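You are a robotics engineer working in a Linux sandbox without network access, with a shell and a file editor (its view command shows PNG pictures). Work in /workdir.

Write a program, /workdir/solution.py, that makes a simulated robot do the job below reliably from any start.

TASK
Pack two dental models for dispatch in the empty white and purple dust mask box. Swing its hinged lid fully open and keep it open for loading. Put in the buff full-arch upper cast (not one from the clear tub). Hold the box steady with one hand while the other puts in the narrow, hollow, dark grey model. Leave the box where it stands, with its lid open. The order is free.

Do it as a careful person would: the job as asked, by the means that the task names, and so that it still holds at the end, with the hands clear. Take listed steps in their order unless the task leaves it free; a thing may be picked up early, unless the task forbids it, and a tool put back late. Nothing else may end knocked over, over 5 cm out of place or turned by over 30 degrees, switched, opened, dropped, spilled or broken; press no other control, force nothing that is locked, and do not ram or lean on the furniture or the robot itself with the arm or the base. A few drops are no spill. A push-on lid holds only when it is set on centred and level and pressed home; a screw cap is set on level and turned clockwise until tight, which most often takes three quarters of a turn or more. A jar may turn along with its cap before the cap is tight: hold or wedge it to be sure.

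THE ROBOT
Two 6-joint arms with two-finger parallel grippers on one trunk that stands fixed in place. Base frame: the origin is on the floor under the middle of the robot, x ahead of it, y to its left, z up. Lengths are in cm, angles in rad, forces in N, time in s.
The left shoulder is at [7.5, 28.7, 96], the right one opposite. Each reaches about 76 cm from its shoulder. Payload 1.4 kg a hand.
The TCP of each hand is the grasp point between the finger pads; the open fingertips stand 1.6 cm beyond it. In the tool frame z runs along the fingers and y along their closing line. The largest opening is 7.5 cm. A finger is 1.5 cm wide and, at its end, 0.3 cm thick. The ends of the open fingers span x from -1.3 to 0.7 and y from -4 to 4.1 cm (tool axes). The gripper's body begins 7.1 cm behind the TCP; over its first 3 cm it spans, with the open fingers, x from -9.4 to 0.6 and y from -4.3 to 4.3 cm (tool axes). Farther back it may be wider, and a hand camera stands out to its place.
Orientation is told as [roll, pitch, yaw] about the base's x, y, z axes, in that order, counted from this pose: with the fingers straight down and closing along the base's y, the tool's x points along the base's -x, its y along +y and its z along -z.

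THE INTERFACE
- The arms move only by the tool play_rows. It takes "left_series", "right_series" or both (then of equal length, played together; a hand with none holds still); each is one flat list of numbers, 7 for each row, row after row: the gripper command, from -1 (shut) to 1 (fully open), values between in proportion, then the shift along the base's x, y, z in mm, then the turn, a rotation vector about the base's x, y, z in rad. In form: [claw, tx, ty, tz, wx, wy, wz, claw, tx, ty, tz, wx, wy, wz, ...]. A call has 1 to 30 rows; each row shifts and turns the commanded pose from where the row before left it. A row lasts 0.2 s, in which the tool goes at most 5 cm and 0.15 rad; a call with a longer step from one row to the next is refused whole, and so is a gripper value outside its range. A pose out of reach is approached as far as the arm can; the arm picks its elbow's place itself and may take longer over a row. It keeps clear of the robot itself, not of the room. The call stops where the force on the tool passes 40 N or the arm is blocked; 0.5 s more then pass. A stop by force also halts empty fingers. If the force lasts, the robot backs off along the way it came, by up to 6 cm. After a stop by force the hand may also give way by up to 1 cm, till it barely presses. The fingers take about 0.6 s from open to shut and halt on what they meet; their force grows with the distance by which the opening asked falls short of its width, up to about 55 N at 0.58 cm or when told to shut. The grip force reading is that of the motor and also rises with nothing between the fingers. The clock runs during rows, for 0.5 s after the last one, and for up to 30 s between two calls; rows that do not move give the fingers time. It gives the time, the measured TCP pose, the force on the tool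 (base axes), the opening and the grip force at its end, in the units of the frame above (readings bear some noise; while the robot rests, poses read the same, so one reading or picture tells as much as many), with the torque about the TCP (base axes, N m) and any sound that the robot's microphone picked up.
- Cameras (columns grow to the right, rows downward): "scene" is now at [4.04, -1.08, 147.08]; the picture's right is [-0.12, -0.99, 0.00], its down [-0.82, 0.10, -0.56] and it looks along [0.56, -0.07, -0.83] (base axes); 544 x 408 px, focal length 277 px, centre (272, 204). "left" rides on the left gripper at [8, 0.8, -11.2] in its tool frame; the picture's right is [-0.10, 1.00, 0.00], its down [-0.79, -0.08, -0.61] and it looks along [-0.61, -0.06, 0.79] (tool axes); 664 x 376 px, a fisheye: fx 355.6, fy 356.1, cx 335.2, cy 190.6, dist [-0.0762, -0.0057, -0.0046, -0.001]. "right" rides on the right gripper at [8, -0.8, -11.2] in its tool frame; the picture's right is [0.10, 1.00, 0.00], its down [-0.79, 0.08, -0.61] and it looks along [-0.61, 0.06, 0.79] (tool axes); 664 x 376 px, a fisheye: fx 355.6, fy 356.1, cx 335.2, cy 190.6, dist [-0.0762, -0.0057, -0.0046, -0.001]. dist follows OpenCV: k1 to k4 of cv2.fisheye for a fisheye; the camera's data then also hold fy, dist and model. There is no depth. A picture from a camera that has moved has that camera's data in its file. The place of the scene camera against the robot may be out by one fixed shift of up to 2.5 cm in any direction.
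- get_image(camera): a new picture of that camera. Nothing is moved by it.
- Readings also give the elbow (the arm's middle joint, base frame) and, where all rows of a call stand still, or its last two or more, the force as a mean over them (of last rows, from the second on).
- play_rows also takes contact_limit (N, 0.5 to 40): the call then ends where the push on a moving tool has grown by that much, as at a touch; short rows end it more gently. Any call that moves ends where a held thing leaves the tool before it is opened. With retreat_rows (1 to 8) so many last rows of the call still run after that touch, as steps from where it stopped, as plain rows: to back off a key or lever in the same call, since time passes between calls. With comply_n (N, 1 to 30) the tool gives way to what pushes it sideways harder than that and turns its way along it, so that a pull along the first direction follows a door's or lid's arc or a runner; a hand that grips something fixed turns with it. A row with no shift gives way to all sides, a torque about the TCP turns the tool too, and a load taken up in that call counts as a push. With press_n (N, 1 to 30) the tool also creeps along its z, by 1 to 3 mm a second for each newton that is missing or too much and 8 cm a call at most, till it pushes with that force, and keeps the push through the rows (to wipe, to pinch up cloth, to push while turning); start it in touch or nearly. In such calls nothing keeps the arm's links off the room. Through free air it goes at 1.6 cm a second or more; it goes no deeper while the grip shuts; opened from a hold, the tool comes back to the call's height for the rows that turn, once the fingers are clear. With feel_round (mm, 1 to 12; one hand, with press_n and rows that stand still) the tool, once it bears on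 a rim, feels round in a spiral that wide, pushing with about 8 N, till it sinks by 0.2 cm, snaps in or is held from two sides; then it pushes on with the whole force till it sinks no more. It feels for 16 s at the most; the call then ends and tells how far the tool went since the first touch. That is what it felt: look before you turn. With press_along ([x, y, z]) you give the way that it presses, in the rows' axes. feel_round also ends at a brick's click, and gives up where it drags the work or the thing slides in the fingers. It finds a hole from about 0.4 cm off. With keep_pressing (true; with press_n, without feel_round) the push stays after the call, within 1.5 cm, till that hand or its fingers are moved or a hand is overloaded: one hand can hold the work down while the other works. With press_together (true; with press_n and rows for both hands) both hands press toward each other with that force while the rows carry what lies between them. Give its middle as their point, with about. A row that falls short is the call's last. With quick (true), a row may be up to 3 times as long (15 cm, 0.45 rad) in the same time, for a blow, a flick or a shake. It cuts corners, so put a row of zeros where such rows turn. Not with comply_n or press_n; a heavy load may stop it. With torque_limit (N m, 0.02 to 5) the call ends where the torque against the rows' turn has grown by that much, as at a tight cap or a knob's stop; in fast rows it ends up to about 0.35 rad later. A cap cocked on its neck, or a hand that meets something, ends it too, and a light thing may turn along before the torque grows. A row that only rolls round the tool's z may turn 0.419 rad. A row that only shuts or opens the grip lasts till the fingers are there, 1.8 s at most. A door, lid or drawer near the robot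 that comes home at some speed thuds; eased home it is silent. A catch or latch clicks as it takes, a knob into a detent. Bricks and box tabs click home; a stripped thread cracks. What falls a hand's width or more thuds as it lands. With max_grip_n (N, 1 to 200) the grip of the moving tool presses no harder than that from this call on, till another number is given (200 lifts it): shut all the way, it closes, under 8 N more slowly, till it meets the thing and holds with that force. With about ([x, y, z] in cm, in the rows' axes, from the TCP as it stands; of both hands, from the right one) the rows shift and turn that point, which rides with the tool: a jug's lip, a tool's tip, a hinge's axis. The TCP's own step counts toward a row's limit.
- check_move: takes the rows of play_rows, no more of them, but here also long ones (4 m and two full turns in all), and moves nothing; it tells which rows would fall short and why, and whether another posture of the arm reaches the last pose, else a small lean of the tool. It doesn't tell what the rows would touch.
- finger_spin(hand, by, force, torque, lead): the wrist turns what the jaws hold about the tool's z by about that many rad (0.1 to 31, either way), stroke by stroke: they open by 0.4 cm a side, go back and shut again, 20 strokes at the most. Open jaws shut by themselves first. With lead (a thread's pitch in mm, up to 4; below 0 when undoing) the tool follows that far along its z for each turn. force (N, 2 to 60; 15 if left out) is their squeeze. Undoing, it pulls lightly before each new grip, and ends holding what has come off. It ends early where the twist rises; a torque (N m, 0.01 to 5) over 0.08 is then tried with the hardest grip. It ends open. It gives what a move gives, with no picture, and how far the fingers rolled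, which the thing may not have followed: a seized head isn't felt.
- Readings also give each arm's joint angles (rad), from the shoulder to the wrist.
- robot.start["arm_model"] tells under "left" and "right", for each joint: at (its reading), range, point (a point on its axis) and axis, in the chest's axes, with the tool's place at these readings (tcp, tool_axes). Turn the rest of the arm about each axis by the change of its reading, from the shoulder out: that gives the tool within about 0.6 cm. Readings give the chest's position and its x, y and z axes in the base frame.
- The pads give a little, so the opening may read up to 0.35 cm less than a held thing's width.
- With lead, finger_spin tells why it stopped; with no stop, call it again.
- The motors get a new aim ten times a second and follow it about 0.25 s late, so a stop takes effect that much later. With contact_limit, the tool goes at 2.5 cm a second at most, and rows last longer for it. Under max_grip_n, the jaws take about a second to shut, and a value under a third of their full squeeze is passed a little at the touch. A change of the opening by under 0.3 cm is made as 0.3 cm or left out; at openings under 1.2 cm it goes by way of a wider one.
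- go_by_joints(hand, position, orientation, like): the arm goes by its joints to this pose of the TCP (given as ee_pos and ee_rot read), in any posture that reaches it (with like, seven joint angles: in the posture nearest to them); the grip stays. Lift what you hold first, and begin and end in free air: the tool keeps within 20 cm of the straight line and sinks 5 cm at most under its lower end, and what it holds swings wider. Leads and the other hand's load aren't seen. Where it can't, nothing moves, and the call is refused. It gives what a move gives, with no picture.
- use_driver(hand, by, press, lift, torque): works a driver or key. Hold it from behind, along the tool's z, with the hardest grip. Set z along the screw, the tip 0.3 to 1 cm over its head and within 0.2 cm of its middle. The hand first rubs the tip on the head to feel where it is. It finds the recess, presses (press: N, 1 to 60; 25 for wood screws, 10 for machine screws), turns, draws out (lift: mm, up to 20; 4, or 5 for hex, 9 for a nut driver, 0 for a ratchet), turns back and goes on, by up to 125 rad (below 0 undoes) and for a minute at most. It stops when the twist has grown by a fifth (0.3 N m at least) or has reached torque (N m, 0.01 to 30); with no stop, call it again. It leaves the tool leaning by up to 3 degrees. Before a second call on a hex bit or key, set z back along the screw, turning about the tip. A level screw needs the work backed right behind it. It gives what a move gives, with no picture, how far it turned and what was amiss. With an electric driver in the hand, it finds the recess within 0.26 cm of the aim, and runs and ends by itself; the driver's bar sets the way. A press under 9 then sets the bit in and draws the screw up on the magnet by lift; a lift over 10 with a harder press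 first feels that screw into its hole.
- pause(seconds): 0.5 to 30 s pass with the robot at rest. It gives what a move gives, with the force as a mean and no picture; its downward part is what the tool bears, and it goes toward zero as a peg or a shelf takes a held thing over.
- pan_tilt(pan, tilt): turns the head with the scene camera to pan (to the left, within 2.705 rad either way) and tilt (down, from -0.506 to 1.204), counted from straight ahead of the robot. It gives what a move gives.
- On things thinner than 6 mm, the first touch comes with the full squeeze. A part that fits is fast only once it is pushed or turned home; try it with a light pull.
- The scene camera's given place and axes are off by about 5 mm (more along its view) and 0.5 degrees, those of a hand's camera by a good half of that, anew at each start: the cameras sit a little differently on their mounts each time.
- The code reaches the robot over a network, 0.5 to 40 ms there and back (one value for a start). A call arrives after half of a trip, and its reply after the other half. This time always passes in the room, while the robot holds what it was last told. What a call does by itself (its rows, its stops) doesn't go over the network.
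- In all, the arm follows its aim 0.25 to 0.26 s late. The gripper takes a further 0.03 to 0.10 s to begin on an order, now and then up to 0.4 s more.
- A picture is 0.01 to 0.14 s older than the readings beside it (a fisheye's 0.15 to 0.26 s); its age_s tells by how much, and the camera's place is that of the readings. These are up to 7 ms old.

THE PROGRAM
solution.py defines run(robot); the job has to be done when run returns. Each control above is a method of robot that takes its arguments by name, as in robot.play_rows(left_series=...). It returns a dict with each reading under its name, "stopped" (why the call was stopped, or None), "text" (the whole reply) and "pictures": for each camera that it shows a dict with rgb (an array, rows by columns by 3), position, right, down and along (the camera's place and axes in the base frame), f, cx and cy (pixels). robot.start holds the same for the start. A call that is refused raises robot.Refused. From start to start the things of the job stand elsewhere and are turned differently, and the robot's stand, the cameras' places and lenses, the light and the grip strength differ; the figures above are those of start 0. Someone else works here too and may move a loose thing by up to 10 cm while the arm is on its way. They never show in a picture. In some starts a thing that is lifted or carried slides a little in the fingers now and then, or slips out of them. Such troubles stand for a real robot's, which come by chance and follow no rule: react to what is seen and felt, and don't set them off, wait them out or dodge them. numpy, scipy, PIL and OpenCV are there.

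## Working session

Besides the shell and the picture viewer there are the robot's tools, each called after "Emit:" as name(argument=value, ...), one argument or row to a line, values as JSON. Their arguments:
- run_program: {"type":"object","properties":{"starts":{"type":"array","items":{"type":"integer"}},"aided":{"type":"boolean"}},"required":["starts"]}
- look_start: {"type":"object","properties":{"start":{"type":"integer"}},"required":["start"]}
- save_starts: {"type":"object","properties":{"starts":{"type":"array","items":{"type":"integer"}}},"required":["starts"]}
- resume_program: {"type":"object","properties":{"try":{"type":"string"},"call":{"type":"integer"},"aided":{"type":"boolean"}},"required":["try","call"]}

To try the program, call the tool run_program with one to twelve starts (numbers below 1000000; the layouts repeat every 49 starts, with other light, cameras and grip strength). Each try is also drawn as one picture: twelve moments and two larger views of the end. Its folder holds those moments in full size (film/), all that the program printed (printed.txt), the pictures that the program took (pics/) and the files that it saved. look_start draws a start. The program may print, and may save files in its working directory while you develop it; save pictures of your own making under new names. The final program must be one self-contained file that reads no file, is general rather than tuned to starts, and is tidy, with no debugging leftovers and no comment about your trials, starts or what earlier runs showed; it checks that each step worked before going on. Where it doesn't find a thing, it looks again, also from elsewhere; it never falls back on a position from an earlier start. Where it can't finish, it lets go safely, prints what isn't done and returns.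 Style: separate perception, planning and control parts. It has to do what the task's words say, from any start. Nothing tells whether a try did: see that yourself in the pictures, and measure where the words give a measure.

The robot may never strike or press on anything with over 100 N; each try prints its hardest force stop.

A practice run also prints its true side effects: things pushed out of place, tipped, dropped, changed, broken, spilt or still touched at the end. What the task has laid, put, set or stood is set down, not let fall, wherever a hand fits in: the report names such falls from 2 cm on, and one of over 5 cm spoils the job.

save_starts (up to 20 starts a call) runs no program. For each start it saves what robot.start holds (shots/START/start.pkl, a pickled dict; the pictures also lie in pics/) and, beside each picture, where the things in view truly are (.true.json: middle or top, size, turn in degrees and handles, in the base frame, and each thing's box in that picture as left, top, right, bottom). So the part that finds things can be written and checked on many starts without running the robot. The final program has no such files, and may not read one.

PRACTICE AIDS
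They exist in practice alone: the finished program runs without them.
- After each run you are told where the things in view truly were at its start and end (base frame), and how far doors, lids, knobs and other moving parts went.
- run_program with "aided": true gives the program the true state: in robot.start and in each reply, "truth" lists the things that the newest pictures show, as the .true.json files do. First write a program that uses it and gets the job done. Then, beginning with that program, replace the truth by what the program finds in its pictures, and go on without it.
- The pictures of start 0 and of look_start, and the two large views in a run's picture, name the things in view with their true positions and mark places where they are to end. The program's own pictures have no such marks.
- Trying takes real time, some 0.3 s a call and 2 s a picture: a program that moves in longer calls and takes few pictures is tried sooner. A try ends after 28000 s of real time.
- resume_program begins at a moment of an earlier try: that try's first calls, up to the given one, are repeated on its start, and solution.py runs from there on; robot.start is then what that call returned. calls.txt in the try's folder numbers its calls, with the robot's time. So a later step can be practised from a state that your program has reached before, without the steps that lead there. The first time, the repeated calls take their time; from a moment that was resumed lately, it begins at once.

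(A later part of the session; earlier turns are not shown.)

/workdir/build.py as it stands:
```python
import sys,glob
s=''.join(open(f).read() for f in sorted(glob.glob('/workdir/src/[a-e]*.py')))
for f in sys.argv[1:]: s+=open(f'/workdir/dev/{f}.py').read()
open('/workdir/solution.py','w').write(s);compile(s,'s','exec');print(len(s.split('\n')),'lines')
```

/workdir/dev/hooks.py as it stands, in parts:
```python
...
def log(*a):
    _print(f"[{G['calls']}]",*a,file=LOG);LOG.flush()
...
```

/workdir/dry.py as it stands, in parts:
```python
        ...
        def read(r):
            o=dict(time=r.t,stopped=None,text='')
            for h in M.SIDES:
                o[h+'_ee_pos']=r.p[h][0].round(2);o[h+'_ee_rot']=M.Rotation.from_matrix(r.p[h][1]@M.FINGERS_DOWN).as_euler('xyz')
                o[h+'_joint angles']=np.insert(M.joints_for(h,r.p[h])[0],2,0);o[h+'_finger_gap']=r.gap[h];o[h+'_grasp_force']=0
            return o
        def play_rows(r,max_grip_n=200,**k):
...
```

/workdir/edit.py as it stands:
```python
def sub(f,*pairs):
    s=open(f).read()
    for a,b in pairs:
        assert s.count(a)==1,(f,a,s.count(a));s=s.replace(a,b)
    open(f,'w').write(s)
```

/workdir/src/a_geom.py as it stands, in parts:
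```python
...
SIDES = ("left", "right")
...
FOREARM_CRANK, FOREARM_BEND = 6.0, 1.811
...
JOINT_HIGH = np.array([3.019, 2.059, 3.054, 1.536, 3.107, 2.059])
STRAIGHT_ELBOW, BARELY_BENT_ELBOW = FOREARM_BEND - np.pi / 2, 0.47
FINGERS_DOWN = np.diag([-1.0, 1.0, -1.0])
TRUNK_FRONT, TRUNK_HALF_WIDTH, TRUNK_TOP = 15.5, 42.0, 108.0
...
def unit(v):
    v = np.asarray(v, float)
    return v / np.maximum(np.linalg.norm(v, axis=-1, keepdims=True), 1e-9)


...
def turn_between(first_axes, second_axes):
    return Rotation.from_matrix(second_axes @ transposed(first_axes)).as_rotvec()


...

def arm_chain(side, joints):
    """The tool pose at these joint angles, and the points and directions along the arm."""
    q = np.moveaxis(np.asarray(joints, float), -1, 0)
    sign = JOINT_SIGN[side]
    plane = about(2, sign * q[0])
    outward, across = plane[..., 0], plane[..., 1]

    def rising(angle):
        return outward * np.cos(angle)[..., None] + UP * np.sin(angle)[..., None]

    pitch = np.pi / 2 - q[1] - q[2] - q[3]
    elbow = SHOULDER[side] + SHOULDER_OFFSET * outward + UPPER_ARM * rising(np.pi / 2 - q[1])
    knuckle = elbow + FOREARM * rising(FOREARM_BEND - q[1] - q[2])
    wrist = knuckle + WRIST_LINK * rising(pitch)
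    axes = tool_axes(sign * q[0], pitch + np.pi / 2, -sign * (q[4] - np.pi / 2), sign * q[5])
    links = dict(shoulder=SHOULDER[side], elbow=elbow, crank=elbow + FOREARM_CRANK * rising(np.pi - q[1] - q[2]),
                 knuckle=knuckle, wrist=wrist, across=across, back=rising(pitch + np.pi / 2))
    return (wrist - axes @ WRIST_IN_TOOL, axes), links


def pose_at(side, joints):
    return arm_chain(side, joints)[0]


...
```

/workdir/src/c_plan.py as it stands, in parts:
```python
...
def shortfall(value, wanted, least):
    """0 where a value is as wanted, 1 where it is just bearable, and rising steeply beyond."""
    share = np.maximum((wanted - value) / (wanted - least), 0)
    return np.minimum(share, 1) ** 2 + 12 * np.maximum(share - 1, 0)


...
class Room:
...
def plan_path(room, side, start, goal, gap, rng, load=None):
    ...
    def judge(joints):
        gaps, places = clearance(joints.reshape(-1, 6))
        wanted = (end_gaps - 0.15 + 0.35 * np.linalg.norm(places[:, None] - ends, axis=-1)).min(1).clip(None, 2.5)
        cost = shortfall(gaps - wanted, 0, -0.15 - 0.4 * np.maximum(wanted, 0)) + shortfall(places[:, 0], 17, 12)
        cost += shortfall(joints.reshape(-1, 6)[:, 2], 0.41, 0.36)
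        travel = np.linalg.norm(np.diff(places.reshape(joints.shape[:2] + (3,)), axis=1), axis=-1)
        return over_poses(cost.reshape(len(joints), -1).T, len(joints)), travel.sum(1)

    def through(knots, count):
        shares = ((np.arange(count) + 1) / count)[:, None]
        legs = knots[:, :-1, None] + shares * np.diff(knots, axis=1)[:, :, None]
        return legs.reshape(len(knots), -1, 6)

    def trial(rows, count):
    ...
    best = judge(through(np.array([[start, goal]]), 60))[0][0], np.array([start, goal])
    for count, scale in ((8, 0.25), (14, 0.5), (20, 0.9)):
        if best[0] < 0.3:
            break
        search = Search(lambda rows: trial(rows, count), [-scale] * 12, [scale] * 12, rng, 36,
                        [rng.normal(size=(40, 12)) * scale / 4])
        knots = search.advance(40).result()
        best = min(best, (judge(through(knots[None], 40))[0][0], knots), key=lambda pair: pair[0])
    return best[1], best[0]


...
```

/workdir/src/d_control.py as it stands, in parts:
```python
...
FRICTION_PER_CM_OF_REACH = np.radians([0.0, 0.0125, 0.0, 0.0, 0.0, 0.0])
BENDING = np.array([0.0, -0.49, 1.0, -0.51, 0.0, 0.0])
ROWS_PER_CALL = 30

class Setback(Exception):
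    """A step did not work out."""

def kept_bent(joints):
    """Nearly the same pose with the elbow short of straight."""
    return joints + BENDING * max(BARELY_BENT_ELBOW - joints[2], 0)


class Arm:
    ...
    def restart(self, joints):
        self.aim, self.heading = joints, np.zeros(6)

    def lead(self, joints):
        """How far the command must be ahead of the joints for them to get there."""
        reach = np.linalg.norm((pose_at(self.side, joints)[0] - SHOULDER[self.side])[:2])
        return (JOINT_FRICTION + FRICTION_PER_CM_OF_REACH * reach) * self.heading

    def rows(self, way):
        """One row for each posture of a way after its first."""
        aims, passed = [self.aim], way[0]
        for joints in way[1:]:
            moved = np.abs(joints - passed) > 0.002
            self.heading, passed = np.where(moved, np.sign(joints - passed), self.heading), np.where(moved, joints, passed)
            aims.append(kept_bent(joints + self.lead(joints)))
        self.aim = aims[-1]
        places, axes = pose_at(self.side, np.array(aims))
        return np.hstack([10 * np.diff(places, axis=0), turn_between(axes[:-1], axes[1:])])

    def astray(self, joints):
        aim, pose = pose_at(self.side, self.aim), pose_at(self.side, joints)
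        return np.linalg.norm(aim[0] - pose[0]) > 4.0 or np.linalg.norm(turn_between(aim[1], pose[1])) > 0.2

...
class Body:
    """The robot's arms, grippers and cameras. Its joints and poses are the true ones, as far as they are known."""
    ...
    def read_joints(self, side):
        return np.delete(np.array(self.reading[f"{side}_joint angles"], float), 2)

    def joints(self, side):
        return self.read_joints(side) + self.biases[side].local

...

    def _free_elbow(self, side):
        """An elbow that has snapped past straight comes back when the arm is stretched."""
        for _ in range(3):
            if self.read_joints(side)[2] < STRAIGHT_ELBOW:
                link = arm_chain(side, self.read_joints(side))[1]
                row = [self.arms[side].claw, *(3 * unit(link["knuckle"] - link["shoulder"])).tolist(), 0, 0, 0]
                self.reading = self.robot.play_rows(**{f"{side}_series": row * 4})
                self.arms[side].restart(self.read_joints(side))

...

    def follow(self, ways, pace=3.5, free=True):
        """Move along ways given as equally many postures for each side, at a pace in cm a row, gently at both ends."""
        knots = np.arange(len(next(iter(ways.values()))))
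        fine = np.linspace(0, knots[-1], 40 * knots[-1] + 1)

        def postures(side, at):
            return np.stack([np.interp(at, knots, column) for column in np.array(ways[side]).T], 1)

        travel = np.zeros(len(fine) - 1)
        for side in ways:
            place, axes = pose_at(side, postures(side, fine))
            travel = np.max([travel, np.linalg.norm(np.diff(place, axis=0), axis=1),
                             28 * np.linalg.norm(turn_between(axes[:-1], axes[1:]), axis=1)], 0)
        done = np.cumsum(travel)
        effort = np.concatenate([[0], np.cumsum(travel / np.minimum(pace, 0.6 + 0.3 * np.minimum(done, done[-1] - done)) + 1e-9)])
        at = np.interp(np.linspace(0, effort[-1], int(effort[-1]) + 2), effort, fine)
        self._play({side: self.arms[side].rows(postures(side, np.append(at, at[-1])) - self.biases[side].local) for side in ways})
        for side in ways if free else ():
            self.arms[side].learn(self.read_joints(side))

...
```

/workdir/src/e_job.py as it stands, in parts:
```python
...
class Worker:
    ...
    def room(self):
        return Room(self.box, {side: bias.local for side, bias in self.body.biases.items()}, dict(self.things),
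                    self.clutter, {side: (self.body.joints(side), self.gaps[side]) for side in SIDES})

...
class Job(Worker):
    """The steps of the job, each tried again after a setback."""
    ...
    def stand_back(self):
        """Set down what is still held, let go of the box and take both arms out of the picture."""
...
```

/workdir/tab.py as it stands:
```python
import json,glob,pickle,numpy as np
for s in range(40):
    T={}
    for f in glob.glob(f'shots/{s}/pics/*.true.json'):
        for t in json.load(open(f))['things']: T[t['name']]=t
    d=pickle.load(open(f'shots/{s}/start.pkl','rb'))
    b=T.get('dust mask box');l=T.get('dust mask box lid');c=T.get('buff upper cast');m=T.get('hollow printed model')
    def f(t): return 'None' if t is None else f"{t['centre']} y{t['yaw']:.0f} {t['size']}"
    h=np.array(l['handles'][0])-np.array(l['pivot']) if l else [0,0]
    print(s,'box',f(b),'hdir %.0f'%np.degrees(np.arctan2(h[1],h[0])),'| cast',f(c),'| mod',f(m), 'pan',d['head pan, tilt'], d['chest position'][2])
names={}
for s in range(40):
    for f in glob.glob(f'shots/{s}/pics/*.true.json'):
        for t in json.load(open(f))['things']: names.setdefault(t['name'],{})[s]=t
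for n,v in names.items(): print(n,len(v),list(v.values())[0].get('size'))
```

Emit:
run_program(
  starts=[49],
  aided=true,
)

```text
start 49: the program ran to its end; ended at 123 s after 71 calls; force stops 0; side effects: none; picture: runs/037_start49/film.png
truly, at the start (base frame, cm): dust mask box lid middle [63.0, -5.0, 80.9], turned to -0.0 degrees (shut 0.0, open 110.0); buff upper cast middle [55.6, -20.5, 75.4], turned 138.0 degrees; dust mask box middle [63.0, -5.0, 77.4], turned 156.0 degrees; hollow printed model middle [64.1, 18.3, 75.4], turned 158.0 degrees; small base former middle [59.2, 28.7, 75.6], turned -90.0 degrees
truly, at the end (base frame, cm): dust mask box lid middle [63.0, -5.0, 80.9], turned to -0.0 degrees (shut 0.0, open 110.0); buff upper cast middle [55.6, -20.5, 75.4], turned 138.0 degrees; dust mask box middle [63.0, -5.0, 77.4], turned 156.0 degrees; hollow printed model middle [64.1, 18.3, 75.4], turned 158.0 degrees; pumice jar lid middle [84.0, -1.0, 81.1], turned -90.0 degrees; separator bottle cap middle [93.5, 15.0, 86.6], turned -90.0 degrees; pumice jar middle [84.0, -1.0, 77.7], turned -90.0 degrees; yellow cast scrap middle [69.5, 32.4, 77.8], turned -130.0 degrees; separator bottle middle [93.5, 15.0, 80.5], turned -90.0 degrees; small base former middle [59.2, 28.7, 75.6], turned -90.0 degrees; yellow cast scrap middle [67.8, 34.5, 77.4], turned -121.0 degrees; blue impression tray middle [70.1, 37.1, 78.2], turned 139.0 degrees; yellow upper cast middle [68.5, 33.3, 75.7], turned 33.0 degrees; white cast scrap middle [64.2, 35.6, 76.7], turned -66.0 degrees; clear tub middle [70.4, 36.5, 77.4], turned -148.0 degrees; yellow cast scrap middle [75.2, 35.4, 75.4], turned -147.0 degrees
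truly, parts that move: dust mask box lid turns from 0 (shut) to 110 (open) degrees: -0 at the start, -0 to -0 on the way, -0 at the end
```

```bash
cd /workdir && cat runs/037_start49/log.txt | grep -v "^left\|^right\|^time\|follow\|NOTE" | cut -c1-200; python build.py hooks
```

```text
[8] p before [ 0.2   1.12  0.14  0.83  0.74 -0.77]
[9] p after [ 0.2   1.1   0.14  0.83  0.74 -0.76]
[10] p after [ 0.2   1.05  0.21  0.81  0.74 -0.76]
[11] p after [ 0.2   1.04  0.2   0.84  0.75 -0.75]
[12] p after [ 0.2   1.07  0.15  0.91  0.75 -0.74]
[13] p after [ 0.2   1.06  0.2   0.91  0.75 -0.74]
[14] p after [ 0.2   1.06  0.15  0.96  0.75 -0.74]
[15] p after [ 0.2   1.06  0.21  0.96  0.75 -0.74]
[16] p after [ 0.2   1.04  0.17  1.01  0.75 -0.73]
[17] p after [ 0.2   1.05  0.19  1.03  0.75 -0.72]
[18] p after [ 0.2   1.05  0.2   1.04  0.75 -0.72]
[19] p after [ 0.2   1.05  0.18  1.08  0.76 -0.71]
[20] p after [ 0.2   1.06  0.21  1.09  0.76 -0.7 ]
[21] p after [ 0.2   1.05  0.2   1.13  0.76 -0.7 ]
[22] p after [ 0.2   1.05  0.18  1.18  0.76 -0.69]
[23] setback an arm fell short of its aim
[23] back [ 0.2   1.11  0.14  0.92  0.73 -0.8 ]
[24] P before [ 0.2   1.1   0.14  0.75  0.74 -0.79]
[25] P after [ 0.2   1.11  0.14  0.73  0.75 -0.77]
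[26] P after [ 0.2   1.1   0.14  0.7   0.76 -0.74]
[27] P after [ 0.2   1.06  0.14  0.67  0.76 -0.74]
[28] P after [ 0.2   1.04  0.19  0.65  0.76 -0.73]
[29] P after [ 0.2   1.04  0.14  0.68  0.76 -0.72]
[30] P after [ 0.2   1.04  0.2   0.65  0.76 -0.72]
[31] P after [ 0.2   1.03  0.22  0.65  0.77 -0.72]
[32] P after [ 0.2   1.03  0.22  0.67  0.77 -0.71]
[33] P after [ 0.2   1.    0.24  0.66  0.78 -0.71]
[34] P after [ 0.2   1.04  0.18  0.7   0.78 -0.7 ]
[35] P after [ 0.2   1.07  0.14  0.74  0.78 -0.7 ]
[36] P after [ 0.2   1.05  0.2   0.72  0.78 -0.69]
[37] P after [ 0.2   1.04  0.17  0.73  0.78 -0.69]
[38] P after [ 0.2   1.04  0.18  0.74  0.78 -0.69]
[39] back [ 0.2   1.11  0.14  0.9   0.73 -0.81]
[40] p before [ 0.2   1.11  0.14  0.86  0.73 -0.8 ]
[41] p after [ 0.2   1.11  0.14  0.87  0.74 -0.78]
[42] p after [ 0.2   1.11  0.14  0.9   0.76 -0.74]
[43] p after [ 0.2   1.04  0.16  0.88  0.76 -0.73]
[44] p after [ 0.2   1.07  0.14  0.94  0.76 -0.72]
[45] p after [ 0.2   1.04  0.21  0.91  0.76 -0.72]
[46] p after [ 0.2   1.02  0.22  0.93  0.77 -0.71]
[47] p after [ 0.2   1.02  0.18  0.98  0.77 -0.71]
[48] p after [ 0.2   1.03  0.22  0.99  0.77 -0.71]
[49] p after [ 0.2   1.02  0.23  1.03  0.77 -0.7 ]
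[50] p after [ 0.2   1.02  0.22  1.05  0.77 -0.7 ]
[51] p after [ 0.2   1.04  0.24  1.08  0.77 -0.69]
[52] p after [ 0.2   1.    0.21  1.1   0.78 -0.68]
[53] p after [ 0.2   1.02  0.21  1.13  0.77 -0.67]
[54] p after [ 0.2   1.02  0.21  1.17  0.78 -0.66]
[55] setback an arm fell short of its aim
[55] back [ 0.2   1.11  0.14  0.91  0.73 -0.81]
[56] setback stopped in row 7 (left hand): the arm was blocked; the commanded pose is now the measured one
[56] P before [ 0.2   1.11  0.14  0.79  0.74 -0.79]
[57] P after [ 0.2   1.1   0.18  0.76  0.74 -0.79]
[58] P after [ 0.2   1.1   0.15  0.79  0.75 -0.78]
[59] P after [ 0.2   1.1   0.15  0.79  0.75 -0.78]
[60] P after [ 0.2   1.11  0.14  0.8   0.75 -0.78]
[61] P after [ 0.2   1.1   0.18  0.8   0.75 -0.77]
[62] P after [ 0.2   1.1   0.18  0.8   0.75 -0.77]
[63] P after [ 0.2   1.1   0.19  0.8   0.75 -0.77]
[64] P after [ 0.2   1.1   0.2   0.8   0.75 -0.77]
[65] P after [ 0.2   1.1   0.22  0.8   0.75 -0.76]
[66] P after [ 0.2   1.08  0.21  0.82  0.76 -0.75]
[67] P after [ 0.2   1.1   0.17  0.84  0.76 -0.74]
[68] P after [ 0.2   1.11  0.14  0.87  0.76 -0.74]
[69] P after [ 0.2   1.13  0.14  0.89  0.77 -0.73]
[70] P after [ 0.2   1.12  0.16  0.88  0.77 -0.73]
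[71] setback an arm fell short of its aim
[71] back [ 0.2   1.13  0.14  0.88  0.73 -0.81]
[71] END 123.1
2451 lines
```

```bash
cd /workdir && cat > dev/x8.py <<'EOF'

Body._free_elbow=lambda s,side:None
def _run(robot):
    j=Job(robot);j.stand_back();b=j.body;side='left';rng=np.random.default_rng(1)
    global BARELY_BENT_ELBOW
    def go(way,pace=3.5):
        try: b.follow({side:[b.joints(side),*way]},pace)
        except Setback as e: log('setback',e)
    def play(rows): b.reading=robot.play_rows(left_series=np.ravel(rows).astype(float).tolist());b.arms[side].restart(b.read_joints(side))
    for elb in (.47,.42,.37,.31,.31,.31):
        A=np.array([0.2,1.0,elb,1.253,1.794,-1.775]);B=np.array([0.2,1.0,elb,0.66,0.745,-0.766])
        BARELY_BENT_ELBOW=elb;E=[]
        R=[[np.array([0.2+rng.uniform(-.3,0),1+rng.uniform(-.15,.05),elb,rng.uniform(.3,1.3),rng.uniform(.7,2.4),rng.uniform(-1.7,1.7)])] for _ in range(7)]
        for way in [[A+BENDING*0.5,A],[B],[A],[B]]+R:
            if b.read_joints(side)[2]<0.2: break
            go(way);E.append(b.read_joints(side)[2])
        log(elb,np.array(E))
        for k in range(3):
            q=b.read_joints(side)
            if q[2]>.27: break
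            pose,link=arm_chain(side,q);out=unit(link['knuckle']-link['shoulder'])
            play([[1,*(4*out),0,0,0]]*6)
            q=b.read_joints(side);log('str',q)
            d=[[0,.06,0,0,0,0],[0,0,0,.14,0,0],[0,0,.09,0,0,0]][k]
            P,AX=pose_at(side,np.array([q+np.array(d)*n for n in (0,-.3,-.6,-1,-1.3,-1.6,-2,-2,-2,-1,0,1)]))
            rows=np.hstack([np.ones((11,1)),10*np.diff(P,axis=0),turn_between(AX[:-1],AX[1:])]);rows[-1,1:4]-=8*out
            play(rows);log('after',k,b.read_joints(side))
EOF
python build.py hooks x8
```

```text
2478 lines
```

Emit:
run_program(
  starts=[49],
  aided=true,
)

```text
start 49: the program ran to its end; ended at 242 s after 58 calls; force stops 0; side effects: none; picture: runs/038_start49/film.png
truly, at the start (base frame, cm): dust mask box lid middle [63.0, -5.0, 80.9], turned to -0.0 degrees (shut 0.0, open 110.0); buff upper cast middle [55.6, -20.5, 75.4], turned 138.0 degrees; dust mask box middle [63.0, -5.0, 77.4], turned 156.0 degrees; hollow printed model middle [64.1, 18.3, 75.4], turned 158.0 degrees; small base former middle [59.2, 28.7, 75.6], turned -90.0 degrees
truly, at the end (base frame, cm): dust mask box lid middle [63.0, -5.0, 80.9], turned to -0.0 degrees (shut 0.0, open 110.0); buff upper cast middle [55.6, -20.5, 75.4], turned 138.0 degrees; dust mask box middle [63.0, -5.0, 77.4], turned 156.0 degrees; hollow printed model middle [64.1, 18.3, 75.4], turned 158.0 degrees; blue impression tray middle [70.1, 37.1, 78.2], turned 139.0 degrees; yellow cast scrap middle [69.5, 32.4, 77.8], turned -130.0 degrees; yellow cast scrap middle [69.1, 39.4, 78.4], turned -157.0 degrees; yellow cast scrap middle [67.8, 34.5, 77.4], turned -121.0 degrees; clear tub middle [70.4, 36.5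, 77.4], turned -148.0 degrees; yellow cast scrap middle [67.2, 39.4, 77.2], turned -146.0 degrees; yellow cast scrap middle [74.4, 41.6, 77.3], turned -58.0 degrees; white cast scrap middle [64.2, 35.6, 76.7], turned -66.0 degrees; separator bottle cap middle [93.5, 15.0, 86.6], turned -90.0 degrees; yellow upper cast middle [68.5, 33.3, 75.7], turned 33.0 degrees; yellow cast scrap middle [75.2, 35.4, 75.4], turned -147.0 degrees; small base former middle [59.2, 28.7, 75.6], turned -90.0 degrees
truly, parts that move: dust mask box lid turns from 0 (shut) to 110 (open) degrees: -0 at the start, -0 to -0 on the way, -0 at the end; face mask box lid turns from 0 (shut) to 110 (open) degrees: -0 at the start, -0 to -0 on the way, -0 at the end; collet ring turns from 0 (shut) to 60 (open) degrees: 0 at the start, 0 to 0 on the way, 0 at the end
```

```bash
cd /workdir && cat runs/038_start49/log.txt | grep -v "^left\|^right\|^time\|follow\|NOTE" | cut -c1-200; python build.py hooks
```

```text
[12] 0.47 [0.48 0.51 0.42 0.48 0.45 0.45 0.47 0.52 0.48 0.5  0.42]
[23] 0.42 [0.41 0.44 0.34 0.39 0.33 0.46 0.38 0.38 0.38 0.31 0.38]
[28] 0.37 [0.4  0.32 0.34 0.17]
[29] str [ 0.2   1.08  0.2   0.74  0.75 -0.76]
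[30] after 0 [ 0.2   0.96  0.61  0.55  0.75 -0.76]
[34] 0.31 [0.29 0.44 0.29 0.16]
[35] str [ 0.2   1.08  0.18  0.74  0.75 -0.77]
[36] after 0 [ 0.2   0.94  0.63  0.51  0.74 -0.76]
[44] setback an arm fell short of its aim
[46] setback an arm fell short of its aim
[47] 0.31 [0.32 0.41 0.4  0.27 0.23 0.28 0.22 0.23 0.57 0.33 0.42]
[53] setback an arm fell short of its aim
[58] 0.31 [0.46 0.44 0.37 0.27 0.31 0.34 0.3  0.39 0.32 0.41 0.28]
[58] END 242.3
2451 lines
```

```bash
cd /workdir && cat > /tmp/e5.py <<'EOF'
import sys,re; sys.path.insert(0,'/workdir')
from edit import sub
s=open('src/d_control.py').read()
a=s.index("    def _free_elbow");b=s.index("    def follow")
s=s[:a]+'''    def _send(self, rows, **options):
        """Play rows of the hands together, splitting any that is too long, until they end or are stopped."""
        longest = np.max([np.maximum(np.linalg.norm(part[:, :3], axis=1) / 48, np.linalg.norm(part[:, 3:], axis=1) / 0.145)
                          for part in rows.values()], 0)
        pieces = np.maximum(np.ceil(longest), 1).astype(int)
        series = {side: np.insert((part / pieces[:, None]).repeat(pieces, 0), 0, self.arms[side].claw, axis=1)
                  for side, part in rows.items()}
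        for begin in range(0, pieces.sum(), ROWS_PER_CALL):
            call = {f"{side}_series": part[begin:begin + ROWS_PER_CALL].ravel().tolist() for side, part in series.items()}
            self.reading = self.robot.play_rows(**call, **options)
            if self.reading["stopped"]:
                break

    def _free_elbow(self, side):
        """An elbow that has snapped past straight bends again when the stretched arm is raised and swung back down."""
        joints = self.read_joints(side)
        link = arm_chain(side, joints)[1]
        outward = np.append(4 * unit(link["knuckle"] - link["shoulder"]), np.zeros(3))
        swing = rows_along(side, joints - np.outer([0, 0.5, 1, 1.5, 2, 2.5, 3, 3, 3, 2, 1, 0], [0, 0.06, 0, 0, 0, 0]))
        swing[-1] -= 2 * outward
        for rows in (np.tile(outward, (6, 1)), swing):
            self._send({side: rows})

    def _play(self, rows, **options):
        """Play rows and see that the arms followed them. A stop resets the commands of both."""
        self._send(rows, **options)
        stopped = self.reading["stopped"]
        snapped = [side for side in rows if self.read_joints(side)[2] < STRAIGHT_ELBOW]
        if stopped or snapped or any(self.arms[side].astray(self.read_joints(side)) for side in rows):
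            for side in snapped:
                self._free_elbow(side)
            for side in SIDES if stopped else rows:
                self.arms[side].restart(self.read_joints(side))
            raise Setback(stopped or "an arm fell short of its aim")

'''+s[b:]
open('src/d_control.py','w').write(s)
sub('src/d_control.py',
('''def kept_bent(joints):
    """Nearly the same pose with the elbow short of straight."""
    return joints + BENDING * max(BARELY_BENT_ELBOW - joints[2], 0)
''','''def rows_along(side, postures):
    """The tool's shifts in mm and its turns from each posture to the next."""
    places, axes = pose_at(side, np.array(postures))
    return np.hstack([10 * np.diff(places, axis=0), turn_between(axes[:-1], axes[1:])])
'''),
("kept_bent(joints + self.lead(joints))","bent(joints + self.lead(joints), BARELY_BENT_ELBOW)"),
("""        places, axes = pose_at(self.side, np.array(aims))
        return np.hstack([10 * np.diff(places, axis=0), turn_between(axes[:-1], axes[1:])])
""","""        return rows_along(self.side, aims)
"""),
("BENDING = np.array([0.0, -0.49, 1.0, -0.51, 0.0, 0.0])\n",""))
sub('src/a_geom.py',
("STRAIGHT_ELBOW, BARELY_BENT_ELBOW = FOREARM_BEND - np.pi / 2, 0.47\n","STRAIGHT_ELBOW, BARELY_BENT_ELBOW, WELL_BENT_ELBOW = FOREARM_BEND - np.pi / 2, 0.46, 0.58\n"),
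('''def arm_chain(side, joints):
''','''def bent(joints, least):
    """Postures with the elbow bent at least so far, and the hand just a little nearer to the shoulder."""
    return joints + np.maximum(least - joints[..., 2], 0)[..., None] * [0.0, -0.49, 1.0, -0.51, 0.0, 0.0]


def arm_chain(side, joints):
'''))
sub('src/c_plan.py',
("""        cost += shortfall(joints.reshape(-1, 6)[:, 2], 0.41, 0.36)
""",""),
("""        legs = knots[:, :-1, None] + shares * np.diff(knots, axis=1)[:, :, None]
        return legs.reshape(len(knots), -1, 6)
""","""        joints = (knots[:, :-1, None] + shares * np.diff(knots, axis=1)[:, :, None]).reshape(len(knots), -1, 6)
        bends = [end[2] + 0.5 * np.abs(joints - end).max(-1) for end in (start, goal)]
        return bent(joints, np.minimum(np.minimum(*bends), WELL_BENT_ELBOW + room.biases[side][2]))
"""),
("""    return best[1], best[0]
""","""    return np.vstack([start, through(best[1][None], 20)[0]]), best[0]
"""))
EOF
python /tmp/e5.py
export OMP_NUM_THREADS=1 OPENBLAS_NUM_THREADS=1; python dry.py 0 22 10 19
```

```text
 0 193s roles model l 8.8 press 5.2; roles cast r 4.6 ; roles model l 9.8 press 5.1 || r cast 4.53 fall 3.6 x2.8; l model 4.72 fall 2.9 x-3.7
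22 197s roles model l 7.6 press 5.6; roles cast l 3.9 ; roles model l 6.6 press 5.1 || l cast 3.86 fall 3.3 x2.6; l model 1.54 fall 2.1 x-3.7
10 156s roles model l 9.1 press 5.0; roles cast r 18.2 ; roles model l 10.6 press 5.1 || r cast 16.92 fall 2.8 x-4.6; l model 5.42 fall 3.7 x5.3
19 160s roles model l 7.4 press 5.7; roles cast l 8.1 ; roles model l 9.3 press 5.8 || l cast 8.07 fall 3.8 x1.8; l model 3.38 fall 2.6 x4.8
```

```bash
cd /workdir && python build.py hooks && python tab.py | cut -c1-150
```

```text
2461 lines
0 box [63.0, -5.0, 77.4] y156 [18.5, 9.2, 6.8] hdir 66 | cast [55.6, -20.5, 75.4] y138 [6.3, 6.0, 2.8] | mod [64.1, 18.3, 75.4] y158 [3.8, 7.8, 2.9] p
1 box [61.9, -0.2, 77.4] y-90 [18.5, 9.2, 6.8] hdir 180 | cast [37.8, -6.8, 75.4] y-133 [6.3, 6.0, 2.8] | mod [56.9, 14.9, 75.4] y-53 [3.8, 7.8, 2.9] 
2 box [69.5, 4.8, 77.4] y-49 [18.5, 9.2, 6.8] hdir -139 | cast [49.8, -21.4, 75.4] y-114 [6.3, 6.0, 2.8] | mod [54.4, 6.0, 75.4] y-166 [3.8, 7.8, 2.9]
3 box [60.4, -3.8, 77.4] y175 [18.5, 9.2, 6.8] hdir 85 | cast [47.4, -22.2, 75.4] y160 [6.3, 6.0, 2.8] | mod [46.3, 7.2, 75.4] y-23 [3.8, 7.8, 2.9] pa
4 box [63.3, 2.4, 77.4] y-131 [18.5, 9.2, 6.8] hdir 139 | cast [41.3, -9.7, 75.4] y178 [6.3, 6.0, 2.8] | mod [40.3, 19.6, 75.4] y-86 [3.8, 7.8, 2.9] p
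5 box [59.4, -3.4, 77.4] y35 [18.5, 9.2, 6.8] hdir -56 | cast [40.2, -14.5, 75.4] y-138 [6.3, 6.0, 2.8] | mod [42.5, 24.2, 75.4] y168 [3.8, 7.8, 2.9] 
6 box [61.0, -2.7, 77.4] y87 [18.5, 9.2, 6.8] hdir -3 | cast [51.6, -27.2, 75.4] y-168 [6.3, 6.0, 2.8] | mod [37.7, 13.6, 75.4] y41 [3.8, 7.8, 2.9] pa
7 box [55.9, -1.0, 77.4] y-110 [18.5, 9.2, 6.8] hdir 160 | cast [47.0, -28.9, 75.4] y163 [6.3, 6.0, 2.8] | mod [66.6, 15.6, 75.4] y144 [3.8, 7.8, 2.9]
8 box [50.7, 1.8, 77.4] y53 [18.5, 9.2, 6.8] hdir -37 | cast [51.9, -26.5, 75.4] y-104 [6.3, 6.0, 2.8] | mod [35.1, 18.4, 75.4] y166 [3.8, 7.8, 2.9] p
9 box [51.9, 1.9, 77.4] y-45 [18.5, 9.2, 6.8] hdir -134 | cast [41.7, -13.8, 75.4] y-1 [6.3, 6.0, 2.8] | mod [39.6, 23.8, 75.4] y4 [3.8, 7.8, 2.9] pan
10 box [68.9, 1.1, 77.4] y93 [18.5, 9.2, 6.8] hdir 3 | cast [49.3, -6.6, 75.4] y-1 [6.3, 6.0, 2.8] | mod [48.8, 11.3, 75.4] y138 [3.8, 7.8, 2.9] pan [
11 box [67.0, 8.6, 77.4] y81 [18.5, 9.2, 6.8] hdir -9 | cast [46.1, -14.1, 75.4] y113 [6.3, 6.0, 2.8] | mod [48.7, 22.6, 75.4] y172 [3.8, 7.8, 2.9] pa
12 box [62.9, -4.1, 77.4] y33 [18.5, 9.2, 6.8] hdir -57 | cast [44.8, -15.9, 75.4] y-65 [6.3, 6.0, 2.8] | mod [42.4, 9.5, 75.4] y-120 [3.8, 7.8, 2.9] 
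13 box [58.5, -2.1, 77.4] y-146 [18.5, 9.2, 6.8] hdir 123 | cast [41.7, -28.2, 75.4] y-17 [6.3, 6.0, 2.8] | mod [39.9, 15.5, 75.4] y44 [3.8, 7.8, 2.9]
14 box [65.9, 0.5, 77.4] y-51 [18.5, 9.2, 6.8] hdir -141 | cast [52.3, -28.6, 75.4] y-40 [6.3, 6.0, 2.8] | mod [56.1, 16.6, 75.4] y138 [3.8, 7.8, 2.9]
15 box [57.8, 8.6, 77.4] y116 [18.5, 9.2, 6.8] hdir 26 | cast [42.4, -7.8, 75.4] y-130 [6.3, 6.0, 2.8] | mod [42.5, 13.9, 75.4] y88 [3.8, 7.8, 2.9] pa
16 box [59.0, 3.6, 77.4] y-59 [18.5, 9.2, 6.8] hdir -148 | cast [57.4, -11.9, 75.4] y-9 [6.3, 6.0, 2.8] | mod [43.0, 14.6, 75.4] y-43 [3.8, 7.8, 2.9] 
17 box [61.5, 0.2, 77.4] y39 [18.5, 9.2, 6.8] hdir -51 | cast [45.1, -9.2, 75.4] y40 [6.3, 6.0, 2.8] | mod [41.4, 13.5, 75.4] y75 [3.8, 7.8, 2.9] pan 
18 box [58.1, 12.4, 77.4] y-65 [18.5, 9.2, 6.8] hdir -156 | cast [45.0, -25.7, 75.4] y-14 [6.3, 6.0, 2.8] | mod [34.8, 14.0, 75.4] y-11 [3.8, 7.8, 2.9
19 box [64.0, -4.4, 77.4] y121 [18.5, 9.2, 6.8] hdir 32 | cast [47.3, -26.5, 75.4] y-153 [6.3, 6.0, 2.8] | mod [52.2, 11.8, 75.4] y-169 [3.8, 7.8, 2.9
20 box [49.8, -5.8, 77.4] y-50 [18.5, 9.2, 6.8] hdir -140 | cast [40.6, -28.6, 75.4] y-92 [6.3, 6.0, 2.8] | mod [45.2, 13.7, 75.4] y-77 [3.8, 7.8, 2.9
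21 box [48.1, -3.7, 77.4] y-155 [18.5, 9.2, 6.8] hdir 114 | cast [47.5, -18.3, 75.4] y-94 [6.3, 6.0, 2.8] | mod [38.1, 14.3, 75.4] y-43 [3.8, 7.8, 2.9
22 box [64.1, 7.5, 77.4] y160 [18.5, 9.2, 6.8] hdir 70 | cast [50.0, -11.7, 75.4] y122 [6.3, 6.0, 2.8] | mod [48.5, 27.4, 75.4] y176 [3.8, 7.8, 2.9] p
23 box [55.8, -4.3, 77.4] y-118 [18.5, 9.2, 6.8] hdir 152 | cast [38.2, -17.7, 75.4] y-79 [6.3, 6.0, 2.8] | mod [41.7, 11.1, 75.4] y-62 [3.8, 7.8, 2.9
24 box [65.4, 2.3, 77.4] y66 [18.5, 9.2, 6.8] hdir -24 | cast [53.3, -30.1, 75.4] y29 [6.3, 6.0, 2.8] | mod [55.5, 18.1, 75.4] y-172 [3.8, 7.8, 2.9] p
25 box [51.7, 6.4, 77.4] y-58 [18.5, 9.2, 6.8] hdir -148 | cast [37.1, -26.0, 75.4] y-142 [6.3, 6.0, 2.8] | mod [35.1, 15.1, 75.4] y127 [3.8, 7.8, 2.9
26 box [57.8, -4.4, 77.4] y-176 [18.5, 9.2, 6.8] hdir 94 | cast [60.4, -26.5, 75.4] y-49 [6.3, 6.0, 2.8] | mod [49.8, 10.4, 75.4] y-130 [3.8, 7.8, 2.9
27 box [59.8, 3.7, 77.4] y-131 [18.5, 9.2, 6.8] hdir 139 | cast [34.1, -7.7, 75.4] y-129 [6.3, 6.0, 2.8] | mod [41.2, 5.5, 75.4] y76 [3.8, 7.8, 2.9] p
28 box [61.0, 4.0, 77.4] y-90 [18.5, 9.2, 6.8] hdir 180 | cast [39.0, -7.7, 75.4] y-5 [6.3, 6.0, 2.8] | mod [43.3, 26.1, 75.4] y135 [3.8, 7.8, 2.9] pa
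29 box [50.1, 1.5, 77.4] y-81 [18.5, 9.2, 6.8] hdir -171 | cast [47.7, -31.7, 75.4] y9 [6.3, 6.0, 2.8] | mod [58.3, 19.6, 75.4] y-86 [3.8, 7.8, 2.9] p
30 box [60.7, 4.8, 77.4] y-90 [18.5, 9.2, 6.8] hdir 180 | cast [41.5, -4.9, 75.4] y79 [6.3, 6.0, 2.8] | mod [43.9, 25.0, 75.4] y-116 [3.8, 7.8, 2.9] p
31 box [59.3, 6.5, 77.4] y-78 [18.5, 9.2, 6.8] hdir -167 | cast [47.7, -27.4, 75.4] y153 [6.3, 6.0, 2.8] | mod [39.4, 13.9, 75.4] y105 [3.8, 7.8, 2.9]
32 box [49.6, -3.4, 77.4] y96 [18.5, 9.2, 6.8] hdir 6 | cast [52.1, -25.2, 75.4] y-64 [6.3, 6.0, 2.8] | mod [35.3, 10.2, 75.4] y94 [3.8, 7.8, 2.9] pan
33 box [69.2, 6.5, 77.4] y-55 [18.5, 9.2, 6.8] hdir -145 | cast [56.1, -20.5, 75.4] y18 [6.3, 6.0, 2.8] | mod [46.4, 10.0, 75.4] y-85 [3.8, 7.8, 2.9] 
34 box [69.0, -3.4, 77.4] y-31 [18.5, 9.2, 6.8] hdir -122 | cast [45.2, -18.2, 75.4] y111 [6.3, 6.0, 2.8] | mod [51.5, 12.0, 75.4] y163 [3.8, 7.8, 2.9
35 box [56.5, -2.8, 77.4] y-39 [18.5, 9.2, 6.8] hdir -129 | cast [63.9, -20.7, 75.4] y60 [6.3, 6.0, 2.8] | mod [48.3, 16.5, 75.4] y12 [3.8, 7.8, 2.9] 
36 box [61.9, -0.1, 77.4] y61 [18.5, 9.2, 6.8] hdir -29 | cast [50.1, -28.3, 75.4] y26 [6.3, 6.0, 2.8] | mod [38.1, 11.7, 75.4] y71 [3.8, 7.8, 2.9] pa
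37 box [51.8, 1.7, 77.4] y104 [18.5, 9.2, 6.8] hdir 14 | cast [47.1, -30.6, 75.4] y-177 [6.3, 6.0, 2.8] | mod [44.5, 24.0, 75.4] y95 [3.8, 7.8, 2.9] p
38 box [64.1, 7.2, 77.4] y0 [18.5, 9.2, 6.8] hdir -90 | cast [47.9, -11.4, 75.4] y133 [6.3, 6.0, 2.8] | mod [55.2, 17.8, 75.4] y-112 [3.8, 7.8, 2.9] p
39 box [56.7, -1.2, 77.4] y-103 [18.5, 9.2, 6.8] hdir 167 | cast [35.3, -12.7, 75.4] y-108 [6.3, 6.0, 2.8] | mod [36.6, 20.0, 75.4] y46 [3.8, 7.8, 2.9
dust mask box lid 40 None
buff upper cast 40 [6.3, 6.0, 2.8]
dust mask box 40 [18.5, 9.2, 6.8]
hollow printed model 40 [3.8, 7.8, 2.9]
microfibre cloth 1 None
sponge 1 None
small base former 35 [9.0, 6.8, 3.3]
handpiece 1 [2.9, 2.8, 18.2]
collet ring 1 None
white cast scrap 21 [5.8, 2.2, 2.0]
yellow cast scrap 9 [5.9, 2.3, 2.0]
yellow upper cast 8 [6.7, 5.7, 2.3]
blue impression tray 6 [6.5, 8.3, 1.0]
clear tub 3 [15.2, 11.6, 6.9]
buff cast scrap 1 [5.8, 2.2, 2.0]
```

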